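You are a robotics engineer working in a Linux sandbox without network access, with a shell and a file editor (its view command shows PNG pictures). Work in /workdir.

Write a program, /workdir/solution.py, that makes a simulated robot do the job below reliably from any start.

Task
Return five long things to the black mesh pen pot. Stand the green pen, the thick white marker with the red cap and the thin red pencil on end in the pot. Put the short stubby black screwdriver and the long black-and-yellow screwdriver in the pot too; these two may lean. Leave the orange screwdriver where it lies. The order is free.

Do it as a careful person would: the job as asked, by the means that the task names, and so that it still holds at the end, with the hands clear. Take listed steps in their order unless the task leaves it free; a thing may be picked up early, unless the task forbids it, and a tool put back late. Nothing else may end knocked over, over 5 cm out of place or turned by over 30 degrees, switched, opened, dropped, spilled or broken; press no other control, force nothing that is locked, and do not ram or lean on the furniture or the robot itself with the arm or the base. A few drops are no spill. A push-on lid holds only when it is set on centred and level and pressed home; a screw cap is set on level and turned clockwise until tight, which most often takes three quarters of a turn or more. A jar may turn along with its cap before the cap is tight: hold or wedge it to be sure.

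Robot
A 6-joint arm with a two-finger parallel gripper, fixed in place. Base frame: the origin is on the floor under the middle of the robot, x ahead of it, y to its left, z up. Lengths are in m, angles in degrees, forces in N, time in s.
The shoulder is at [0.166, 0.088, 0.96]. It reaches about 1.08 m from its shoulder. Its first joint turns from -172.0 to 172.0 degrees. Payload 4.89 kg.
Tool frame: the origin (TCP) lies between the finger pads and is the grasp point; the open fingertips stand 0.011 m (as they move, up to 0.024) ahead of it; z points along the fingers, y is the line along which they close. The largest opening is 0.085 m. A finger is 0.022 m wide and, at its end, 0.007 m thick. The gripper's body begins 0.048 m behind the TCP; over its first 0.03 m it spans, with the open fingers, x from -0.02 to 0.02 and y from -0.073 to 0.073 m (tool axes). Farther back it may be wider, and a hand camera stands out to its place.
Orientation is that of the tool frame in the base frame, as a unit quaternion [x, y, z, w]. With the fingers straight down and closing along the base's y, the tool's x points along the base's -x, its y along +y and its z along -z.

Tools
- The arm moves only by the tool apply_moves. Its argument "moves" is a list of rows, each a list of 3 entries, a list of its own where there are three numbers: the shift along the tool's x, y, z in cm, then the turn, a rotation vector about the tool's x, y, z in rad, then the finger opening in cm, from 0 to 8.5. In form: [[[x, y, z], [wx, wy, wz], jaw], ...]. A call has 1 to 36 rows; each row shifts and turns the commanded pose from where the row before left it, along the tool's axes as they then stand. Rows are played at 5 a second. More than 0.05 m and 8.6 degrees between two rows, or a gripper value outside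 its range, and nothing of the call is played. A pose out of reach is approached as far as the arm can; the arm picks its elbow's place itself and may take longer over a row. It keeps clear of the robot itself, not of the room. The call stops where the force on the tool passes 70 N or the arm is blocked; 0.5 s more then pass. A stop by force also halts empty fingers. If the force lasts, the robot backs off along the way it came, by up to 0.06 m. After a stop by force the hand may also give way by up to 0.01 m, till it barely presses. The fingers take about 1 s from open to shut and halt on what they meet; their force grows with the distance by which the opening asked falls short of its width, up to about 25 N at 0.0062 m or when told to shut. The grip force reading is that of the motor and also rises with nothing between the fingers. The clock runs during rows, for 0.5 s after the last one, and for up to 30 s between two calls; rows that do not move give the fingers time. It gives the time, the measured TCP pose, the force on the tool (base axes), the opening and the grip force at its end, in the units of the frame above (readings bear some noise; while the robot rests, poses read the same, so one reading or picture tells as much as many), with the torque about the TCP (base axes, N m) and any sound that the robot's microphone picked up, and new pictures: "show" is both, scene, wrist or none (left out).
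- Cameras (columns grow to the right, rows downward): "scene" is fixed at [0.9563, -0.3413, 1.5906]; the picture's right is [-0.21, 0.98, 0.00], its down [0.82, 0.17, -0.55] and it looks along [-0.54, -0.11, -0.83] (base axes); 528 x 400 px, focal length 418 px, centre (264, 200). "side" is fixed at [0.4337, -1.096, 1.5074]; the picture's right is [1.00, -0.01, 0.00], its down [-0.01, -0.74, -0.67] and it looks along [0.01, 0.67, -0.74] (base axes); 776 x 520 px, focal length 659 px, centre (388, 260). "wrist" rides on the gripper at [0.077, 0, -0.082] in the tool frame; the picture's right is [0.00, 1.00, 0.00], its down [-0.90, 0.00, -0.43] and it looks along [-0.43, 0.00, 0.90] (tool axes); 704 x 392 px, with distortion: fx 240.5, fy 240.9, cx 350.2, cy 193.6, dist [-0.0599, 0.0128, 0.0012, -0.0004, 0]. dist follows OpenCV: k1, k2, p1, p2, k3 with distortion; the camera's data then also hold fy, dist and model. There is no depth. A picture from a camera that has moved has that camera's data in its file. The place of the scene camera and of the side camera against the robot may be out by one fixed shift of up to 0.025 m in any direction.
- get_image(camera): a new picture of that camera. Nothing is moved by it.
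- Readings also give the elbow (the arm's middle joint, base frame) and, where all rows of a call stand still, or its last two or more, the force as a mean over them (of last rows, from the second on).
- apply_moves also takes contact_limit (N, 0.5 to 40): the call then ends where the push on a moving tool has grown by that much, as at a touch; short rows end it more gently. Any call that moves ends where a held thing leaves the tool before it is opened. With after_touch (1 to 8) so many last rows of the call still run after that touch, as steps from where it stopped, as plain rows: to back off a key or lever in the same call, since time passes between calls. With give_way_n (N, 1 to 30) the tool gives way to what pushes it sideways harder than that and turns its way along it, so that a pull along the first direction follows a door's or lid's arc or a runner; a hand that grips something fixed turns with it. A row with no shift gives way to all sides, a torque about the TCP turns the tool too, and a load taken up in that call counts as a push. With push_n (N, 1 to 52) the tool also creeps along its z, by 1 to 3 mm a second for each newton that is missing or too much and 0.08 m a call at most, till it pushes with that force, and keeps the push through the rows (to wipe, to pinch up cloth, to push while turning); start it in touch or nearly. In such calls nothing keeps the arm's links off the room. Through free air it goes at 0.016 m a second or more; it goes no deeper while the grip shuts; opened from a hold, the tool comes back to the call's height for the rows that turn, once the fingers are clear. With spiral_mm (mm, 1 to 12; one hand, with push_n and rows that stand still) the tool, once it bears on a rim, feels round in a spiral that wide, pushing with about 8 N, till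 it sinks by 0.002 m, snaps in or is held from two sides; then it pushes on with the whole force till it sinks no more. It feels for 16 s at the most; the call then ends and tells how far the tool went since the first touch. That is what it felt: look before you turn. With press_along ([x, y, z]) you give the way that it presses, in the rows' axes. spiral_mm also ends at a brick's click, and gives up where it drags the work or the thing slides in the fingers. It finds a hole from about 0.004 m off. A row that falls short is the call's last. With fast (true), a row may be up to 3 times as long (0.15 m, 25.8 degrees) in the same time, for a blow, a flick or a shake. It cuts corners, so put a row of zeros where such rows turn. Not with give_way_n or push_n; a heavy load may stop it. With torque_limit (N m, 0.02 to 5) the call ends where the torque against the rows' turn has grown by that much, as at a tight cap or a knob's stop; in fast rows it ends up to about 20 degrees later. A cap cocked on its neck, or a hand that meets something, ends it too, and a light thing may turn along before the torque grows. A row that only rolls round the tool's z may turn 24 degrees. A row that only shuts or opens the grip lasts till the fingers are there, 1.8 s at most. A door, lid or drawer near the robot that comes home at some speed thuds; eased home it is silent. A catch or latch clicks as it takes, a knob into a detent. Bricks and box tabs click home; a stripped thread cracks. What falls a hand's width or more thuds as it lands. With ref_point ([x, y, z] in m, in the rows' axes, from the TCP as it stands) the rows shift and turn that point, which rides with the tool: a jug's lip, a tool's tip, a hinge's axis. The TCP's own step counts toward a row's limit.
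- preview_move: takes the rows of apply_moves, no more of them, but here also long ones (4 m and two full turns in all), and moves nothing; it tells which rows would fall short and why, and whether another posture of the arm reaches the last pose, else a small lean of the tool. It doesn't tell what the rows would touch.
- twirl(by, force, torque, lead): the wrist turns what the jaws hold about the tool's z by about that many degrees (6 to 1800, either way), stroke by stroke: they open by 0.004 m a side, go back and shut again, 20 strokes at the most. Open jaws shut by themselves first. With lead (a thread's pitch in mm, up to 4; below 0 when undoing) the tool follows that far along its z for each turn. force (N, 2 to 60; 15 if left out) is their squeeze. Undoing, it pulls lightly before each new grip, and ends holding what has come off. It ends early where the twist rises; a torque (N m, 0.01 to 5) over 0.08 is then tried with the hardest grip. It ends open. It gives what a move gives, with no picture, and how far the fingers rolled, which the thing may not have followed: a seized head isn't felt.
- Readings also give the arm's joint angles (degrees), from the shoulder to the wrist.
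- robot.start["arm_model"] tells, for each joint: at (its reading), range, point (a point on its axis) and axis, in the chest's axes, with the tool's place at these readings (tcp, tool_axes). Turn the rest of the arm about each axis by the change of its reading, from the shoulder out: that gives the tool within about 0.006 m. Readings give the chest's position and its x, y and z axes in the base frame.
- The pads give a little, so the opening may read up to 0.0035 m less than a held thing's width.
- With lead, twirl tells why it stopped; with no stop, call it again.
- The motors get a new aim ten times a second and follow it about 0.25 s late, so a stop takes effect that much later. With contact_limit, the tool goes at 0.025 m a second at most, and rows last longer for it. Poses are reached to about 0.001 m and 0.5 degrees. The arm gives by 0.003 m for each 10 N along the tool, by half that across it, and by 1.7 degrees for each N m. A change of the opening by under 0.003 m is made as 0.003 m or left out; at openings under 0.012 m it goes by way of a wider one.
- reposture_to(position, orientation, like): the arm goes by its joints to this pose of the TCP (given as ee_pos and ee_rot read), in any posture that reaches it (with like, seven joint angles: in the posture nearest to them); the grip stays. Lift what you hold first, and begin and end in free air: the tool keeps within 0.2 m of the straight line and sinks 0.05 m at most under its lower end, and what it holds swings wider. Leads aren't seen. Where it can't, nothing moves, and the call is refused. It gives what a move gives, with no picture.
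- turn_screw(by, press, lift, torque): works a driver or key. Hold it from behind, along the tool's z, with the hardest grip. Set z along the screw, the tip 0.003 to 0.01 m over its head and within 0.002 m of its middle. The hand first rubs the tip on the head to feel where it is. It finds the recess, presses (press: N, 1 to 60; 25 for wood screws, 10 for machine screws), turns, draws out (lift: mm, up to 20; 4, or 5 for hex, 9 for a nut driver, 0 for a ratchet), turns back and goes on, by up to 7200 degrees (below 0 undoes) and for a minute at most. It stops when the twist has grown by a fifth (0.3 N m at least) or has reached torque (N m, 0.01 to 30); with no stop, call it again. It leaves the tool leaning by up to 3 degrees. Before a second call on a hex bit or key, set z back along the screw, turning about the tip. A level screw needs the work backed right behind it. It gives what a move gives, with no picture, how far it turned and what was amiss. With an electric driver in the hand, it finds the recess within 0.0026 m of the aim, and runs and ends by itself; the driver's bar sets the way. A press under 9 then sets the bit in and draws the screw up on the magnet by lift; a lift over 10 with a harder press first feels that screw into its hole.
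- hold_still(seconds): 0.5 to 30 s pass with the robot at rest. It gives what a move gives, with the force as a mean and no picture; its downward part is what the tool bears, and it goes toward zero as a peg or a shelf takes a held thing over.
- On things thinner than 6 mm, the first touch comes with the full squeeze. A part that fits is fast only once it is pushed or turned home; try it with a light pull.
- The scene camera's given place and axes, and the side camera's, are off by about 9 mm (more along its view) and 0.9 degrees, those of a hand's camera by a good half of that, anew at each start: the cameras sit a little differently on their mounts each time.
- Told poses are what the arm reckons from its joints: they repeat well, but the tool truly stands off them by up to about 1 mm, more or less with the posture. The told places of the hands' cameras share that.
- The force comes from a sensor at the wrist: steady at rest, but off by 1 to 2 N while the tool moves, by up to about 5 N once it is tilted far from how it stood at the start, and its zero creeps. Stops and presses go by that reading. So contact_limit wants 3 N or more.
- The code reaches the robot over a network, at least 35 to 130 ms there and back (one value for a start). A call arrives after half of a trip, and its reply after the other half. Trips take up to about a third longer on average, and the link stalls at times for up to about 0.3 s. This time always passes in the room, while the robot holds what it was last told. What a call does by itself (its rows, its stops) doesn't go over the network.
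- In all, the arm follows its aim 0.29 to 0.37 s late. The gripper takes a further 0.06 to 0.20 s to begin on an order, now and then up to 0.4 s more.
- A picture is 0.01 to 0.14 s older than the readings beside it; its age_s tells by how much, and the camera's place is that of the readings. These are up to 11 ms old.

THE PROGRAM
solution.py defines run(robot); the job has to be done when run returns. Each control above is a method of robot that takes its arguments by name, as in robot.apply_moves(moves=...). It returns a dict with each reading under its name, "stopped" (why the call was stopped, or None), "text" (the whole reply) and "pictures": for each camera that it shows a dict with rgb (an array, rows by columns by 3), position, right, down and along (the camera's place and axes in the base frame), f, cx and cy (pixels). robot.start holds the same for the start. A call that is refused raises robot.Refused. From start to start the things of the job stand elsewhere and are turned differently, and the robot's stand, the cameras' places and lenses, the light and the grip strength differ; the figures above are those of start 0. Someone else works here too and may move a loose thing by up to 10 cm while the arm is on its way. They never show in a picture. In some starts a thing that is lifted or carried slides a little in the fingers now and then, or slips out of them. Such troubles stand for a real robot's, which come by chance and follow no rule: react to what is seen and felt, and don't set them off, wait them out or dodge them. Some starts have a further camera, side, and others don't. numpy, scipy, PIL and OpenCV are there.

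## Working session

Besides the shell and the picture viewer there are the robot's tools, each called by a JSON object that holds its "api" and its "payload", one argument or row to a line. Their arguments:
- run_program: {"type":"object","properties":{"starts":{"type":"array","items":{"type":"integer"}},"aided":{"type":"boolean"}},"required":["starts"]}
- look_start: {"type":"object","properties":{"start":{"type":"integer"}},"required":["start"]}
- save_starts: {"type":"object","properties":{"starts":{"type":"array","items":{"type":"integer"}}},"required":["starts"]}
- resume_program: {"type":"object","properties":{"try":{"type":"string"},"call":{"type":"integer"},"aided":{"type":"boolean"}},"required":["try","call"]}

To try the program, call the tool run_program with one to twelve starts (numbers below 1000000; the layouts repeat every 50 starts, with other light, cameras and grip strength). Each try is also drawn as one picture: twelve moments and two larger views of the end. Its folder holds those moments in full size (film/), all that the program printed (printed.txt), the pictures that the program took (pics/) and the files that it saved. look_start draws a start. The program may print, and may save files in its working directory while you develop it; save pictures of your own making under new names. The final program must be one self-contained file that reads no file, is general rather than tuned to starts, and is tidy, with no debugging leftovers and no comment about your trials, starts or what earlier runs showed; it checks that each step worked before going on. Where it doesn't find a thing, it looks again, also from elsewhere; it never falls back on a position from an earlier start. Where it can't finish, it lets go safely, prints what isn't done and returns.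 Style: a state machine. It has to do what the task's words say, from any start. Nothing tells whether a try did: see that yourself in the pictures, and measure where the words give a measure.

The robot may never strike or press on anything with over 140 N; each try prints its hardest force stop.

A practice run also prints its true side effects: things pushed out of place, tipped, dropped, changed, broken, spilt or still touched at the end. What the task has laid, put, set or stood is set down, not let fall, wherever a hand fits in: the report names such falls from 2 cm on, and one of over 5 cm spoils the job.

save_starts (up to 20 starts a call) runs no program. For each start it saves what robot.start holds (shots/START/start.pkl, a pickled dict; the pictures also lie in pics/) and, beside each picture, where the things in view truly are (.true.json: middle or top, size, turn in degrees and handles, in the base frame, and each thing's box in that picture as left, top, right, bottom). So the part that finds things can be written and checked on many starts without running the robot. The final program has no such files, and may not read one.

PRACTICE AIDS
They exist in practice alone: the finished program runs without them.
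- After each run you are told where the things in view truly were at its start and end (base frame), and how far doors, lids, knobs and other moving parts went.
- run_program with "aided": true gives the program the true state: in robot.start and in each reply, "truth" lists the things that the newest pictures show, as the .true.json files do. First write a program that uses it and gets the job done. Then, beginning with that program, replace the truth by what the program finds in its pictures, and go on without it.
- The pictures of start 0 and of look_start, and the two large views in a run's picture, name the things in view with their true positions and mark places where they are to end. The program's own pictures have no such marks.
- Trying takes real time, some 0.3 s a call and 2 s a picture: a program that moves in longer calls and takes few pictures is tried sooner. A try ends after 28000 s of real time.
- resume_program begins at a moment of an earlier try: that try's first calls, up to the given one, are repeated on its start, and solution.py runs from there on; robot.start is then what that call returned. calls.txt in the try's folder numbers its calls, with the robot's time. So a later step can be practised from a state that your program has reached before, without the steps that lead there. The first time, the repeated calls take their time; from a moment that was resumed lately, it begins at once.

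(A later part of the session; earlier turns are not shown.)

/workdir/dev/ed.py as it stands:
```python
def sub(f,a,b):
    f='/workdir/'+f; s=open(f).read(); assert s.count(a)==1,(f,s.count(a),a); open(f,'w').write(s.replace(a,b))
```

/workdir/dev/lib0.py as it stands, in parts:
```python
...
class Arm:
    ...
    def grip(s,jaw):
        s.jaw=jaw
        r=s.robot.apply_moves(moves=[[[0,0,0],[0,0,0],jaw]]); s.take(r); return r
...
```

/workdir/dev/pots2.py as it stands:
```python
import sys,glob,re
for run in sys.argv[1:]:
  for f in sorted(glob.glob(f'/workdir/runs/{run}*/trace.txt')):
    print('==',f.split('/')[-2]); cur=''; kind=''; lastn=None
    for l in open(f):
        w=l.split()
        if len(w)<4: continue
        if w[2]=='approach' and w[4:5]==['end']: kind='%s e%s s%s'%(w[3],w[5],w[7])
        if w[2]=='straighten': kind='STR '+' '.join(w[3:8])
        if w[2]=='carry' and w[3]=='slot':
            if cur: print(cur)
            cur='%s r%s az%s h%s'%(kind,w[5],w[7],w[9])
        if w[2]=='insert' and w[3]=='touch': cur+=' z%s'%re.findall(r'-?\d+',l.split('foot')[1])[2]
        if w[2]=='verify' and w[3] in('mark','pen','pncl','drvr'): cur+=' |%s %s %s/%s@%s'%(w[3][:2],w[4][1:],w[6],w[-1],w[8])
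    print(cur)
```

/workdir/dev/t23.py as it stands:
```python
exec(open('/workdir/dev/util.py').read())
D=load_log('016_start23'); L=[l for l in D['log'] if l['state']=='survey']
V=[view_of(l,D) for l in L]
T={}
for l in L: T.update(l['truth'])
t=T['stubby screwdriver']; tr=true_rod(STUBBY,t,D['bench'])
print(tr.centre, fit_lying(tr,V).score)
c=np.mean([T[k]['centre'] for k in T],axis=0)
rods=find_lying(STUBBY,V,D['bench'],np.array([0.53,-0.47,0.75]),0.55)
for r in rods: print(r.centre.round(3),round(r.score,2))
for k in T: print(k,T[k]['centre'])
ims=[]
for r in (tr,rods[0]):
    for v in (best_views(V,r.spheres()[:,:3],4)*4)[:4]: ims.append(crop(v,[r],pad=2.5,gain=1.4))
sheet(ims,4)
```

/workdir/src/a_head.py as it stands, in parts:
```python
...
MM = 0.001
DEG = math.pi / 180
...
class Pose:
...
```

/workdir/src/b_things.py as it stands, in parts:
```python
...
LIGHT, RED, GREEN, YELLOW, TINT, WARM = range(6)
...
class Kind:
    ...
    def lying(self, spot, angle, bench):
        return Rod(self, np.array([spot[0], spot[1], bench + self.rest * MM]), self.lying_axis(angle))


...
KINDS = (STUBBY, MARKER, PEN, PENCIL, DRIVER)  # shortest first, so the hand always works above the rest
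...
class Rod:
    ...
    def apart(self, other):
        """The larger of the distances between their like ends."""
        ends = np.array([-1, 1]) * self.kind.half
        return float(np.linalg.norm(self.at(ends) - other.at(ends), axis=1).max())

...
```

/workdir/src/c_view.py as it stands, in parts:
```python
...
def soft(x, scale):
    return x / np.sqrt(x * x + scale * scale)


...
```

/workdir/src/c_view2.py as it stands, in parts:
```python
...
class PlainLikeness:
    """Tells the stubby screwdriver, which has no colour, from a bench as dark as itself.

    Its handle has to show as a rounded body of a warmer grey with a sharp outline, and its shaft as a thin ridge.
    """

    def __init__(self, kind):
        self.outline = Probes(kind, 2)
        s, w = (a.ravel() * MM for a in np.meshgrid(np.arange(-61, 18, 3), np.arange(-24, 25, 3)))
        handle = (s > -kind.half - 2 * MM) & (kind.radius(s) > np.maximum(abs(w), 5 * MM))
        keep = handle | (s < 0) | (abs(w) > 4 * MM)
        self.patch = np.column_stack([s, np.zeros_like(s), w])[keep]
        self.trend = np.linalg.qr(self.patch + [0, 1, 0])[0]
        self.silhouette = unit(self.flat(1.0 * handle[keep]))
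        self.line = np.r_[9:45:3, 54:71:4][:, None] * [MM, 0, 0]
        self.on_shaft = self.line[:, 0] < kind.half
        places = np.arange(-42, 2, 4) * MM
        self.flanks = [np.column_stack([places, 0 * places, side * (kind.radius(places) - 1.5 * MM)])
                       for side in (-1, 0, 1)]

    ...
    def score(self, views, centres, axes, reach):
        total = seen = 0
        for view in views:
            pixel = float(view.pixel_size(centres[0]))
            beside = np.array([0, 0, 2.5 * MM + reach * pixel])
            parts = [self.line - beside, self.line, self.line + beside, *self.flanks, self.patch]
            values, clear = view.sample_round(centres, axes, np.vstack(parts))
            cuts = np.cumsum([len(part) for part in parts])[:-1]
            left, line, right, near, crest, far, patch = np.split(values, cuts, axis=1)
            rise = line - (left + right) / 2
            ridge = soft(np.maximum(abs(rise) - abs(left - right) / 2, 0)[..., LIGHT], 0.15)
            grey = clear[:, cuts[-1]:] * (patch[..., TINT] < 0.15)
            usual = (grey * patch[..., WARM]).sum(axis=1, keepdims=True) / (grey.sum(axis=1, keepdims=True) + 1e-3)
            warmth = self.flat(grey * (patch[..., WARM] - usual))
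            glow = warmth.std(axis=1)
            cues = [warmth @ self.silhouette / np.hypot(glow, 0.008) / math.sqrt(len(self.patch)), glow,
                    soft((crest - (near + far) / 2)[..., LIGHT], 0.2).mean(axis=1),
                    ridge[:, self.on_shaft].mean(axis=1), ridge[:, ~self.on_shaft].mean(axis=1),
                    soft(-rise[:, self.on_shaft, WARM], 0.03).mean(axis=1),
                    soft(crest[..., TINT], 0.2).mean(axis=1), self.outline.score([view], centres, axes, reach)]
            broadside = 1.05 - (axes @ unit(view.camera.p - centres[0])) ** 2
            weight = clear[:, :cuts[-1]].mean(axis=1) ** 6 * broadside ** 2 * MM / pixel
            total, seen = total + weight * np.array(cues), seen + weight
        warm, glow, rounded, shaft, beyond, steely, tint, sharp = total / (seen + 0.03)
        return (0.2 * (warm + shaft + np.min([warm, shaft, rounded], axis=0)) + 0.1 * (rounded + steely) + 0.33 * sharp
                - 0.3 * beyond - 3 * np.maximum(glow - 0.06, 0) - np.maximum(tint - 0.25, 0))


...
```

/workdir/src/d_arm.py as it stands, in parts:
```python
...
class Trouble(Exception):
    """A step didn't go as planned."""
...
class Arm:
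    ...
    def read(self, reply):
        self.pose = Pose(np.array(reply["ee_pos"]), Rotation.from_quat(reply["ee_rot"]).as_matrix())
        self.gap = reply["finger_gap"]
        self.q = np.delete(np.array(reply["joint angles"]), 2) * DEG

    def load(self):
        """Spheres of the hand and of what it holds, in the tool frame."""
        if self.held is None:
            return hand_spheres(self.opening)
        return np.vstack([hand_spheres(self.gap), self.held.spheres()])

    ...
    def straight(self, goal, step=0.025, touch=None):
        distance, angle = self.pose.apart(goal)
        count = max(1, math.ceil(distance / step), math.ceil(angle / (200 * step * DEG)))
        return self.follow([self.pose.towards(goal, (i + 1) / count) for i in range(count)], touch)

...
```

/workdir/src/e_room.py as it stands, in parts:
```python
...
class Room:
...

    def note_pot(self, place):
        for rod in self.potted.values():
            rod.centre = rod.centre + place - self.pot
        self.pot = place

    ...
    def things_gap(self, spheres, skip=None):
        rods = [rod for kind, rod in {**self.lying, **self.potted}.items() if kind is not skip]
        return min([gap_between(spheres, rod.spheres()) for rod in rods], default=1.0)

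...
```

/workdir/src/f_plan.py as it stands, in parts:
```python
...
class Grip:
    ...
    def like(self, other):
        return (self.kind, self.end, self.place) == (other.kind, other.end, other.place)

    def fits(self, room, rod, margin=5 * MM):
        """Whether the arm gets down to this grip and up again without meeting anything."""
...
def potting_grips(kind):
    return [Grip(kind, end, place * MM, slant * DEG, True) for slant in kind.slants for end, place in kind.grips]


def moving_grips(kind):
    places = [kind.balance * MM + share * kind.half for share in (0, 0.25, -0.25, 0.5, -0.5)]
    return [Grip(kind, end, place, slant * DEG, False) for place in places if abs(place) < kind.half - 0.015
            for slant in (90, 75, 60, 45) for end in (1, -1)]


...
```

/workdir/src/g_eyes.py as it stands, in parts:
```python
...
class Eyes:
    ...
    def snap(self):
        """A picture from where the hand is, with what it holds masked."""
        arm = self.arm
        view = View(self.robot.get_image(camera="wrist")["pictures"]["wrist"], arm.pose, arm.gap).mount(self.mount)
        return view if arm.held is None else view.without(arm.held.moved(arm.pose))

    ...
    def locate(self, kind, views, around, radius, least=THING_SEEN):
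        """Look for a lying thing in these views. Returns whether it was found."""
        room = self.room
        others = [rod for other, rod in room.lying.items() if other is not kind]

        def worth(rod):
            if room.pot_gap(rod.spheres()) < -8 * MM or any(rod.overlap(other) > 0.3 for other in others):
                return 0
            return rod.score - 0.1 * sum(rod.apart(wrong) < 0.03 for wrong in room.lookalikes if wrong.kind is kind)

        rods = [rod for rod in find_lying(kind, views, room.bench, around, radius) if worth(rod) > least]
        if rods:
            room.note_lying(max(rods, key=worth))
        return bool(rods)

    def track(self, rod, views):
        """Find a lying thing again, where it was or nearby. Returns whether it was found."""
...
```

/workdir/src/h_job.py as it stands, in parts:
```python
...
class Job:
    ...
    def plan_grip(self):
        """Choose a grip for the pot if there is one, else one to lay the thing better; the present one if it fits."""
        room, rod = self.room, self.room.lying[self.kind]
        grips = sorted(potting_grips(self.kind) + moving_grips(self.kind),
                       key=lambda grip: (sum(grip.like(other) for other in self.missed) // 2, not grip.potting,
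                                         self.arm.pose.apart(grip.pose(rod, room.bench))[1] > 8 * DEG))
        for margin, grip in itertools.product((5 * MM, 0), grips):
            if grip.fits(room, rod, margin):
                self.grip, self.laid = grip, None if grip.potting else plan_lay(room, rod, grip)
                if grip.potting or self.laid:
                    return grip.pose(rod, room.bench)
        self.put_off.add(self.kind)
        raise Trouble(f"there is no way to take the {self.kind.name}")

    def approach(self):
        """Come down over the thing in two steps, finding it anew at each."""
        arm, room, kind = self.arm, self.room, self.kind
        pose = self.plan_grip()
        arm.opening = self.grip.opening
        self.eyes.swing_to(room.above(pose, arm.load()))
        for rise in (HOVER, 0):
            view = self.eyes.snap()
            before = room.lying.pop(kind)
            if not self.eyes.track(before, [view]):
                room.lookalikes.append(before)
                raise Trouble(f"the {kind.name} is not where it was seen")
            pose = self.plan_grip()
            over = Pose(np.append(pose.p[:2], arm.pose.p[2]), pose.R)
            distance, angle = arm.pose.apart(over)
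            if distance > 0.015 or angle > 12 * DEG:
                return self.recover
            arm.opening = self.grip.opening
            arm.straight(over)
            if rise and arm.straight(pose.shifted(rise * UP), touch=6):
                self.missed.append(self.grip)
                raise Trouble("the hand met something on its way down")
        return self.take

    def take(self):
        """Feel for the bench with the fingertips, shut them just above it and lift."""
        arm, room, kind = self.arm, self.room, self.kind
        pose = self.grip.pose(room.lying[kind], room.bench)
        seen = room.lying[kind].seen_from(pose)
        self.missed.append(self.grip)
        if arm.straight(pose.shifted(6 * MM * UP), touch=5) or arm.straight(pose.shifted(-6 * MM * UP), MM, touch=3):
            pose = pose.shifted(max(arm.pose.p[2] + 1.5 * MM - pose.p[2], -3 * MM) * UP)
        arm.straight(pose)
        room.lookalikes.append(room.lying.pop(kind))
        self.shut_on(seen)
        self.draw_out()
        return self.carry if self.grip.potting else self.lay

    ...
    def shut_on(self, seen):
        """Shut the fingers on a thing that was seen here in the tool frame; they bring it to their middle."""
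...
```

View /workdir/dev/a.png

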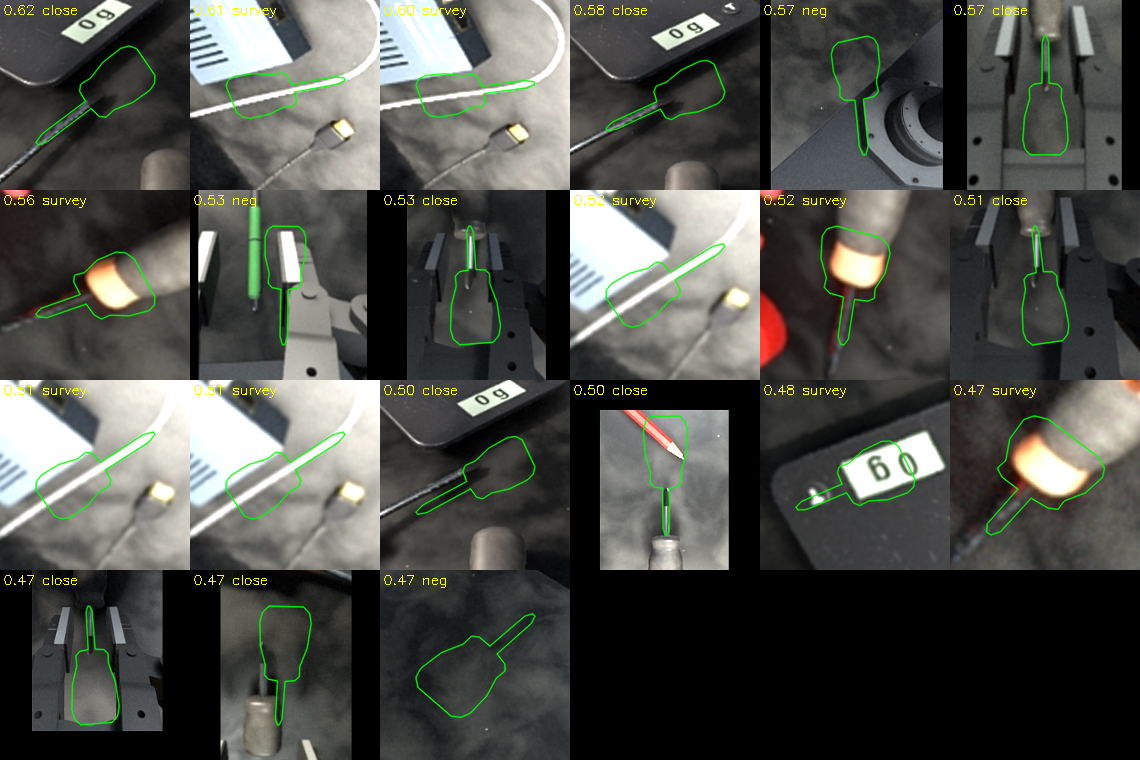

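```bash
cd /workdir && cat > dev/t_cues3.py <<'EOF'
import pickle,numpy as np
from scipy.optimize import minimize
names,X,y,near,sc,N=pickle.load(open('/tmp/X.pkl','rb')); keep=~near; X,y,sc=X[keep],y[keep],sc[keep]; N=[n for n,k in zip(N,keep) if k]
g=lambda n:X[:,names.index(n)]
def rep(t,s):
    p=np.sort(s[y==1]); n=np.sort(s[y==0])[::-1]; print(t.ljust(22),'pos',p[:6].round(2),'med %.2f'%np.median(p),'neg',n[:6].round(2),'med %.2f'%np.median(n))
rep('now',sc)
def fit(cols,lam=0.02):
    Z=np.column_stack([g(c) for c in cols]); 
    def f(w): m=(Z@w[:-1]+w[-1])*(2*y-1); return np.logaddexp(0,-m).sum()+lam*(w[:-1]**2).sum()
    r=minimize(f,np.zeros(len(cols)+1)); w=r.x; s=Z@w[:-1]; k=0.4/(np.median(s[y==1])-np.median(s[y==0])); return r.fun,w[:-1]*k,s*k
cols=[]
for _ in range(10):
    c=min((n for n in names if n not in cols),key=lambda n:fit(cols+[n])[0]); cols.append(c); f,w,s=fit(cols)
    print('%.1f'%f,dict(zip(cols,w.round(2).tolist()))); rep('',s)
rep('a',0.2*(g('warm')+g('shaft')+np.min([g('warm'),g('shaft'),g('rounded')],axis=0))+0.1*(g('rounded')+g('steely'))+0.33*g('sharp')-0.3*(g('beyond')+g('behind'))-0.7*g('tint'))
rep('b',0.15*g('warm')+0.2*g('shaft')+0.25*g('rounded')+0.33*g('sharp')-0.3*(g('beyond')+g('behind'))-0.7*g('tint'))
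rep('c',0.15*g('warm')+0.2*g('shaft')+0.3*g('rounded')+0.33*g('sharp')-0.3*(g('beyond')+g('behind'))-0.5*g('tint')-0.5*g('lalong'))
EOF
python3 dev/t_cues3.py
```

```text
now                    pos [0.49 0.49 0.54 0.55 0.56 0.58] med 0.71 neg [0.62 0.61 0.6  0.58 0.57 0.57] med 0.31
77.1 {'sharp': 0.93}
                       pos [0.13 0.25 0.25 0.26 0.27 0.28] med 0.53 neg [0.45 0.45 0.41 0.4  0.4  0.4 ] med 0.13
43.3 {'sharp': 0.57, 'rounded': 0.39}
                       pos [0.4  0.42 0.49 0.5  0.5  0.51] med 0.67 neg [0.55 0.54 0.53 0.53 0.52 0.52] med 0.27
32.5 {'sharp': 0.37, 'rounded': 0.38, 'shaft': 0.21}
                       pos [0.48 0.49 0.58 0.58 0.59 0.59] med 0.71 neg [0.64 0.63 0.61 0.6  0.57 0.56] med 0.31
27.9 {'sharp': 0.33, 'rounded': 0.3, 'shaft': 0.2, 'warm': 0.2}
                       pos [0.5  0.53 0.59 0.61 0.62 0.62] med 0.74 neg [0.65 0.63 0.62 0.58 0.58 0.58] med 0.34
22.5 {'sharp': 0.35, 'rounded': 0.26, 'shaft': 0.21, 'warm': 0.25, 'hridge': -0.29}
                       pos [0.48 0.51 0.58 0.59 0.59 0.6 ] med 0.72 neg [0.57 0.56 0.55 0.54 0.54 0.54] med 0.32
21.6 {'sharp': 0.34, 'rounded': 0.27, 'shaft': 0.21, 'warm': 0.25, 'hridge': -0.29, 'lalong': -0.15}
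                       pos [0.48 0.48 0.57 0.58 0.58 0.59] med 0.71 neg [0.56 0.55 0.54 0.53 0.52 0.52] med 0.31
21.2 {'sharp': 0.33, 'rounded': 0.25, 'shaft': 0.19, 'warm': 0.23, 'hridge': -0.3, 'lalong': -0.16, 'bright': 0.02}
                       pos [0.45 0.45 0.54 0.55 0.55 0.56] med 0.68 neg [0.54 0.53 0.51 0.49 0.48 0.48] med 0.28
20.9 {'sharp': 0.33, 'rounded': 0.26, 'shaft': 0.19, 'warm': 0.22, 'hridge': -0.31, 'lalong': -0.11, 'bright': 0.03, 'wspread': -0.02}
                       pos [0.45 0.45 0.54 0.56 0.56 0.56] med 0.68 neg [0.54 0.52 0.51 0.49 0.48 0.48] med 0.28
20.2 {'sharp': 0.35, 'rounded': 0.25, 'shaft': 0.16, 'warm': 0.26, 'hridge': -0.31, 'lalong': -0.12, 'bright': 0.04, 'wspread': -0.03, 'steely': 0.06}
                       pos [0.47 0.48 0.57 0.57 0.58 0.59] med 0.69 neg [0.57 0.54 0.52 0.5  0.5  0.49] med 0.29
19.4 {'sharp': 0.34, 'rounded': 0.19, 'shaft': 0.16, 'warm': 0.23, 'hridge': -0.3, 'lalong': -0.13, 'bright': 0.03, 'wspread': -0.04, 'steely': 0.08, 'r2': 0.06}
                       pos [0.45 0.46 0.52 0.54 0.56 0.56] med 0.66 neg [0.53 0.51 0.49 0.48 0.47 0.46] med 0.26
a                      pos [0.47 0.47 0.51 0.55 0.55 0.56] med 0.70 neg [0.6  0.57 0.55 0.53 0.52 0.5 ] med 0.28
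b                      pos [0.41 0.46 0.46 0.46 0.52 0.52] med 0.64 neg [0.54 0.51 0.5  0.49 0.49 0.47] med 0.27
c                      pos [0.37 0.37 0.41 0.46 0.5  0.51] med 0.63 neg [0.5  0.49 0.46 0.45 0.45 0.45] med 0.24/workdir/dev/t_cues3.py:11: RuntimeWarning: divide by zero encountered in scalar divide
  r=minimize(f,np.zeros(len(cols)+1)); w=r.x; s=Z@w[:-1]; k=0.4/(np.median(s[y==1])-np.median(s[y==0])); return r.fun,w[:-1]*k,s*k
/workdir/dev/t_cues3.py:11: RuntimeWarning: invalid value encountered in multiply
  r=minimize(f,np.zeros(len(cols)+1)); w=r.x; s=Z@w[:-1]; k=0.4/(np.median(s[y==1])-np.median(s[y==0])); return r.fun,w[:-1]*k,s*k
```

```bash
cd /workdir && cat >> dev/t_cues3.py <<'EOF'
print()
stray=(g('beyond')*5+g('behind')*5+g('hridge')*10)/20
mn=np.min([g('warm'),g('shaft'),g('rounded')],axis=0)
veto=3*np.maximum(g('glow')-0.06,0)+np.maximum(g('tint')-0.1,0)
rep('d',0.35*g('sharp')+0.25*(g('rounded')+g('warm'))+0.2*g('shaft')-0.5*stray-veto)
rep('e',0.35*g('sharp')+0.22*(g('rounded')+g('warm')+g('shaft'))+0.05*g('steely')-0.5*stray-veto)
rep('f',0.35*g('sharp')+0.18*(g('rounded')+g('warm')+g('shaft'))+0.1*mn+0.07*g('steely')-0.5*stray-veto)
s=0.35*g('sharp')+0.2*(g('rounded')+g('warm')+g('shaft'))+0.1*g('steely')-0.6*stray-veto; rep('g',s)
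for yy,sg in ((1,1),(0,-1)):
    idx=np.where(y==yy)[0]; idx=idx[np.argsort(sg*s[idx])][:7]
    for i in idx: print(yy,N[i],'%.2f'%s[i],' '.join('%s %.2f'%(n,g(n)[i]) for n in ('sharp','rounded','warm','shaft','steely','hridge','behind','beyond','lalong','wmed')))
EOF
python3 dev/t_cues3.py 2>/dev/null | tail -19
```

```text
d                      pos [0.47 0.5  0.54 0.56 0.58 0.58] med 0.70 neg [0.55 0.54 0.54 0.54 0.53 0.5 ] med 0.31
e                      pos [0.48 0.52 0.56 0.57 0.58 0.59] med 0.70 neg [0.56 0.56 0.55 0.54 0.52 0.51] med 0.30
f                      pos [0.46 0.51 0.54 0.54 0.55 0.56] med 0.67 neg [0.53 0.53 0.52 0.52 0.49 0.49] med 0.28
g                      pos [0.48 0.51 0.55 0.55 0.55 0.56] med 0.67 neg [0.55 0.54 0.54 0.5  0.5  0.5 ] med 0.28
1 ('close', '012_start0:43') 0.48 sharp 0.14 rounded 0.87 warm 0.42 shaft 0.52 steely 0.78 hridge 0.01 behind 0.06 beyond 0.00 lalong 0.09 wmed 0.56
1 ('close', '013_start7:25') 0.51 sharp 0.34 rounded 0.51 warm 0.49 shaft 0.77 steely 0.66 hridge 0.08 behind 0.02 beyond 0.00 lalong 0.23 wmed 0.77
1 ('survey', 'o8') 0.55 sharp 0.44 rounded 0.70 warm 0.58 shaft 0.72 steely 0.67 hridge 0.08 behind 0.23 beyond 0.09 lalong 0.23 wmed 0.83
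1 ('survey', '016_start19') 0.55 sharp 0.38 rounded 0.93 warm 0.72 shaft 0.65 steely 0.22 hridge 0.18 behind 0.03 beyond 0.04 lalong 0.07 wmed 0.93
1 ('survey', '014_start12') 0.55 sharp 0.28 rounded 0.88 warm 0.53 shaft 0.74 steely 0.47 hridge 0.05 behind 0.02 beyond 0.00 lalong 0.15 wmed 0.73
1 ('close', '012_start0:40') 0.56 sharp 0.39 rounded 0.87 warm 0.38 shaft 0.58 steely 0.80 hridge 0.00 behind 0.11 beyond 0.08 lalong 0.09 wmed 0.74
1 ('close', '014_start12:22') 0.56 sharp 0.30 rounded 0.87 warm 0.51 shaft 0.90 steely 0.32 hridge 0.09 behind 0.01 beyond 0.00 lalong 0.14 wmed 0.85
0 ('close', '014_start15:44') 0.55 sharp 0.27 rounded 0.89 warm 0.43 shaft 0.91 steely 0.92 hridge 0.25 behind 0.05 beyond 0.02 lalong 0.19 wmed 0.78
0 ('close', '015_start15:43') 0.54 sharp 0.29 rounded 0.91 warm 0.43 shaft 0.92 steely 0.88 hridge 0.20 behind 0.09 beyond 0.17 lalong 0.18 wmed 0.78
0 ('neg', '013_start7:82') 0.54 sharp 0.28 rounded 0.88 warm 0.32 shaft 0.78 steely 0.67 hridge 0.01 behind 0.10 beyond 0.00 lalong 0.19 wmed 0.31
0 ('survey', '015_start13') 0.50 sharp 0.24 rounded 0.89 warm 0.27 shaft 0.60 steely 0.83 hridge 0.01 behind 0.00 beyond 0.03 lalong 0.27 wmed 0.69
0 ('close', '012_start1:22') 0.50 sharp 0.42 rounded 0.51 warm 0.51 shaft 0.87 steely 0.07 hridge 0.09 behind 0.01 beyond 0.00 lalong 0.07 wmed 0.58
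0 ('neg', '016_start23:54') 0.50 sharp 0.40 rounded 0.57 warm 0.33 shaft 0.95 steely 0.62 hridge 0.11 behind 0.27 beyond 0.01 lalong 0.16 wmed 0.50
0 ('close', '015_start17:25') 0.49 sharp 0.37 rounded 0.48 warm 0.15 shaft 0.88 steely 0.76 hridge 0.00 behind 0.06 beyond 0.05 lalong 0.21 wmed 0.88
```

```bash
cd /workdir && python3 - <<'EOF'
exec(open('dev/ed.py').read())
f='src/c_view2.py'
sub(f,"""        self.line = np.r_[9:45:3, 54:71:4][:, None] * [MM, 0, 0]
        self.on_shaft = self.line[:, 0] < kind.half
""","""        self.line = np.r_[-72:-52:4, -40:0:4, 9:45:3, 54:71:4][:, None] * [MM, 0, 0]
        self.on_shaft = (self.line[:, 0] > 0) & (self.line[:, 0] < kind.half)
""")
sub(f,"""            rise = line - (left + right) / 2
            ridge = soft(np.maximum(abs(rise) - abs(left - right) / 2, 0)[..., LIGHT], 0.15)
""","""            ridge = soft(np.maximum(abs(2 * line - left - right) - abs(left - right), 0)[..., LIGHT], 0.3)
""")
sub(f,"""                    soft(-rise[:, self.on_shaft, WARM], 0.03).mean(axis=1),
""","")
sub(f,"""        warm, glow, rounded, shaft, beyond, steely, tint, sharp = total / (seen + 0.03)
        return (0.2 * (warm + shaft + np.min([warm, shaft, rounded], axis=0)) + 0.1 * (rounded + steely) + 0.33 * sharp
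                - 0.3 * beyond - 3 * np.maximum(glow - 0.06, 0) - np.maximum(tint - 0.25, 0))
""","""        warm, glow, rounded, shaft, cord, tint, sharp = total / (seen + 0.03)
        return (0.23 * (warm + rounded + shaft) + 0.35 * sharp
                - 0.5 * cord - 3 * np.maximum(glow - 0.06, 0) - np.maximum(tint - 0.1, 0))
""")
sub(f,"""    Its handle has to show as a rounded body of a warmer grey with a sharp outline, and its shaft as a thin ridge.
""","""    Its handle has to show as a rounded body of a warmer grey with a sharp outline, and its shaft as a thin ridge
    that, unlike a cord, doesn't run on.
""")
f='src/e_room.py'
sub(f,"""for kind, rod in {**self.lying, **self.potted}.items()""","""for kind, rod in {**self.last_seen, **self.potted}.items()""")
sub(f,"""    def note_pot(self, place):""","""    def doubt(self, kind):
        \"\"\"Have a thing looked for anew, with less trust in what it was taken to be.\"\"\"
        self.lookalikes.append(self.lying.pop(kind))

    def doubts(self, rod):
        return sum(rod.apart(wrong) < 0.03 for wrong in self.lookalikes if wrong.kind is rod.kind)

    def note_pot(self, place):""")
f='src/g_eyes.py'
sub(f,"""            return rod.score - 0.1 * sum(rod.apart(wrong) < 0.03 for wrong in room.lookalikes if wrong.kind is kind)
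""","""            nearest = min((math.dist(rod.centre, spot) for spot in company), default=0)
            return rod.score - 0.1 * room.doubts(rod) - (0 if kind.bands else 0.5 * max(nearest - 0.25, 0))
""")
sub(f,"""        others = [rod for other, rod in room.lying.items() if other is not kind]
""","""        others = [rod for other, rod in room.lying.items() if other is not kind]
        company = [rod.centre for other, rod in room.last_seen.items() if other is not kind] + [around]
""")
f='src/h_job.py'
sub(f,"""        \"\"\"Choose a grip for the pot if there is one, else one to lay the thing better; the present one if it fits.\"\"\"
        room, rod = self.room, self.room.lying[self.kind]
        grips = sorted(potting_grips(self.kind) + moving_grips(self.kind),
                       key=lambda grip: (sum(grip.like(other) for other in self.missed) // 2, not grip.potting,
                                         self.arm.pose.apart(grip.pose(rod, room.bench))[1] > 8 * DEG))
""","""        \"\"\"Choose a grip for the pot if there is one, else one to lay the thing better.\"\"\"
        room, rod = self.room, self.room.lying[self.kind]
        grips = sorted(potting_grips(self.kind) + moving_grips(self.kind),
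                       key=lambda grip: (sum(grip.like(other) for other in self.missed) // 2, not grip.potting))
""")
sub(f,"""                if grip.potting or self.laid:
                    return grip.pose(rod, room.bench)
        self.put_off.add(self.kind)
        raise""","""                if grip.potting or self.laid:
                    return grip.pose(rod, room.bench)
        if room.doubts(rod):
            self.put_off.add(self.kind)
        room.doubt(self.kind)
        raise""")
sub(f,"""            view = self.eyes.snap()
            before = room.lying.pop(kind)
            if not self.eyes.track(before, [view]):
                room.lookalikes.append(before)
                raise Trouble(f"the {kind.name} is not where it was seen")
            pose = self.plan_grip()
            over = Pose(np.append(pose.p[:2], arm.pose.p[2]), pose.R)
            distance, angle = arm.pose.apart(over)
            if distance > 0.015 or angle > 12 * DEG:
                return self.recover
            arm.opening = self.grip.opening
            arm.straight(over)
""","""            if not self.eyes.track(room.lying[kind], [self.eyes.snap()]):
                room.doubt(kind)
                raise Trouble(f"the {kind.name} is not where it was seen")
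            pose = self.grip.pose(room.lying[kind], room.bench)
            over = Pose(np.append(pose.p[:2], arm.pose.p[2]), pose.R)
            distance, angle = arm.pose.apart(over)
            if distance > 0.015 or angle > 12 * DEG or not self.grip.fits(room, room.lying[kind], 0):
                return self.recover
            arm.straight(over)
""")
sub(f,"""        room.lookalikes.append(room.lying.pop(kind))
        self.shut_on(seen)""","""        room.doubt(kind)
        self.shut_on(seen)""")
EOF
grep -n "lookalikes" src/*.py
```

```text
src/e_room.py:30:        self.lookalikes = []  # poses at which a thing seemed to be, but wasn't on a closer look
src/e_room.py:37:        self.lookalikes.append(self.lying.pop(kind))
src/e_room.py:40:        return sum(rod.apart(wrong) < 0.03 for wrong in self.lookalikes if wrong.kind is rod.kind)
src/h_job.py:120:            room.lookalikes.clear()
src/h_job.py:200:        for record in (self.room.lookalikes, self.missed, self.blocked, self.put_off):
```

```bash
cd /workdir && python3 - <<'EOF'
exec(open('dev/ed.py').read())
f='src/e_room.py'
sub(f,"""        self.lookalikes = []  # poses at which a thing seemed to be, but wasn't on a closer look""","""        self.lookalikes = {kind: [] for kind in KINDS}  # poses at which a thing seemed to be, but couldn't be taken""")
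sub(f,"self.lookalikes.append(self.lying.pop(kind))","self.lookalikes[kind].append(self.lying.pop(kind))")
sub(f,"for wrong in self.lookalikes if wrong.kind is rod.kind)","for wrong in self.lookalikes[rod.kind])")
f='src/h_job.py'
sub(f,"room.lookalikes.clear()","room.lookalikes[kind].clear()")
sub(f,"(self.room.lookalikes, self.missed,","(self.room.lookalikes[self.kind], self.missed,")
EOF
sh dev/mk.sh; python3 dev/t23.py | head -10; cat dev/brief.py; python3 dev/pots2.py 016 | tail -40
```

```text
[ 0.428      -0.597       0.76500818] 0.6006338782759628
[ 0.428 -0.601  0.765] 0.6
[ 0.16  -0.639  0.765] 0.4
[ 0.12  -0.638  0.765] 0.39
[ 0.599 -0.351  0.765] 0.38
[ 0.583 -0.943  0.765] 0.34
[ 0.181 -0.599  0.765] 0.34
[ 0.16  -0.59   0.765] 0.29
[ 0.772 -0.283  0.765] 0.28
down arrow key [0.906, -0.732, 0.762]
import sys,re,glob
for run in sys.argv[1:]:
  for f in sorted(glob.glob(f'/workdir/runs/{run}*/trace.txt')):
    L=open(f).read().split('\n'); print('==',f.split('/')[-2],L[-2][:11])
    for i,l in enumerate(L):
        if re.search('TROUBLE| NO |SOUND|Traceback|Error|-> (carry|put_back|choose|search_pot)',l) and not l[11:].startswith('take'+' '*5+'gap'):
            if 'insert   -> carry' in l: print(L[i-1][:110] if 'touch' in L[i-1] else '',end='\n' if 'touch' in L[i-1] else '')
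            print(re.sub(r"Trouble\(|; the commanded pose is now the measured one|stopped in ",'',l)[:125])
== 016_start18
stub e-1 s35 r18 az18 h20 z-3
mark e-1 s45 r22 az-93 h0 z5 |ma .68 1/1@-5
pen e1 s45 r14 az-165 h0 z-1 |ma .63 0/1@-12 |pe .54 8/8@-179
pncl e-1 s45 r16 az118 h0 z4 |ma .63 1/0@-73 |pe .52 8/8@-175 |pn .60 10/6@121
== 016_start19
stub e-1 s35 r18 az18 h20 z1
mark e-1 s45 r22 az-93 h0 z4 |ma .58 0/0@-8
pen e1 s55 r14 az-150 h0 z-3 |ma .49 0/0@62 |pe .51 6/6@-153
pncl e1 s45 r16 az118 h0 z-1 |ma .52 0/0@-73 |pe .49 6/6@-154 |pn .50 11/8@141
drvr e1 s75 r10 az160 h60 z-2 |ma .52 0/0@-101 |pe .51 8/6@-148 |pn .50 10/8@141 |dr .32 13/3@166
== 016_start20
stub e-1 s35 r18 az18 h20 z-1
mark e-1 s45 r22 az-78 h0 z0 |ma .60 1/1@14
pen e-1 s45 r14 az-135 h0 z1 |ma .54 1/0@-55 |pe .51 17/10@-174
pncl e-1 s45 r16 az118 h0 z2 |ma .42 2/0@-97 |pe .45 17/10@-176 |pn .57 9/9@130
drvr e1 s75 r10 az160 h40 z1 |ma .46 1/0@-35 |pe .41 18/14@-172 |pn .59 11/9@128 |dr .29 12/9@-177
== 016_start21
stub e-1 s35 r18 az18 h20 z3
mark e-1 s65 r22 az-78 h0 z1 |ma .59 0/0@-139
pen e1 s45 r14 az-150 h0 z-1 |ma .47 0/0@-93 |pe .47 11/9@-146
pncl e-1 s45 r16 az118 h0 z2 |ma .47 1/0@-91 |pe .45 11/9@-146 |pn .53 10/6@128
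drvr e1 s45 r10 az160 h20 z1 |ma .43 1/0@-89 |pe .34 14/9@-139 |pn .53 11/6@125 |dr .30 13/9@150
== 016_start22
stub e-1 s35 r18 az18 h20 z1
mark e-1 s45 r22 az-78 h0 z4 |ma .59 1/1@-167
pen e-1 s45 r14 az-135 h0 z3 |ma .57 1/1@-155 |pe .48 12/9@-131
pncl e1 s45 r16 az118 h0 z-3 |ma .49 3/0@-151 |pe .44 13/9@-133 |pn .58 12/8@138
drvr e1 s45 r10 az175 h20 z-0 |ma .35 3/0@-131 |pe .31 8/6@-160 |pn .51 13/9@139 |dr .31 16/12@173
== 016_start23
mark e-1 s45 r22 az-78 h0 z2 |ma .53 0/0@-19
pen e-1 s45 r14 az-135 h0 z0 |ma .41 4/0@-14 |pe .40 11/10@-156
pncl e-1 s45 r16 az118 h0 z3 |ma .36 4/0@-15 |pe .42 11/10@-150 |pn .38 10/7@136
drvr e1 s55 r10 az175 h0 z5 |ma .40 9/0@-62 |pe .31 11/9@-163 |pn .51 10/9@120 |dr .45 39/36@-172
```

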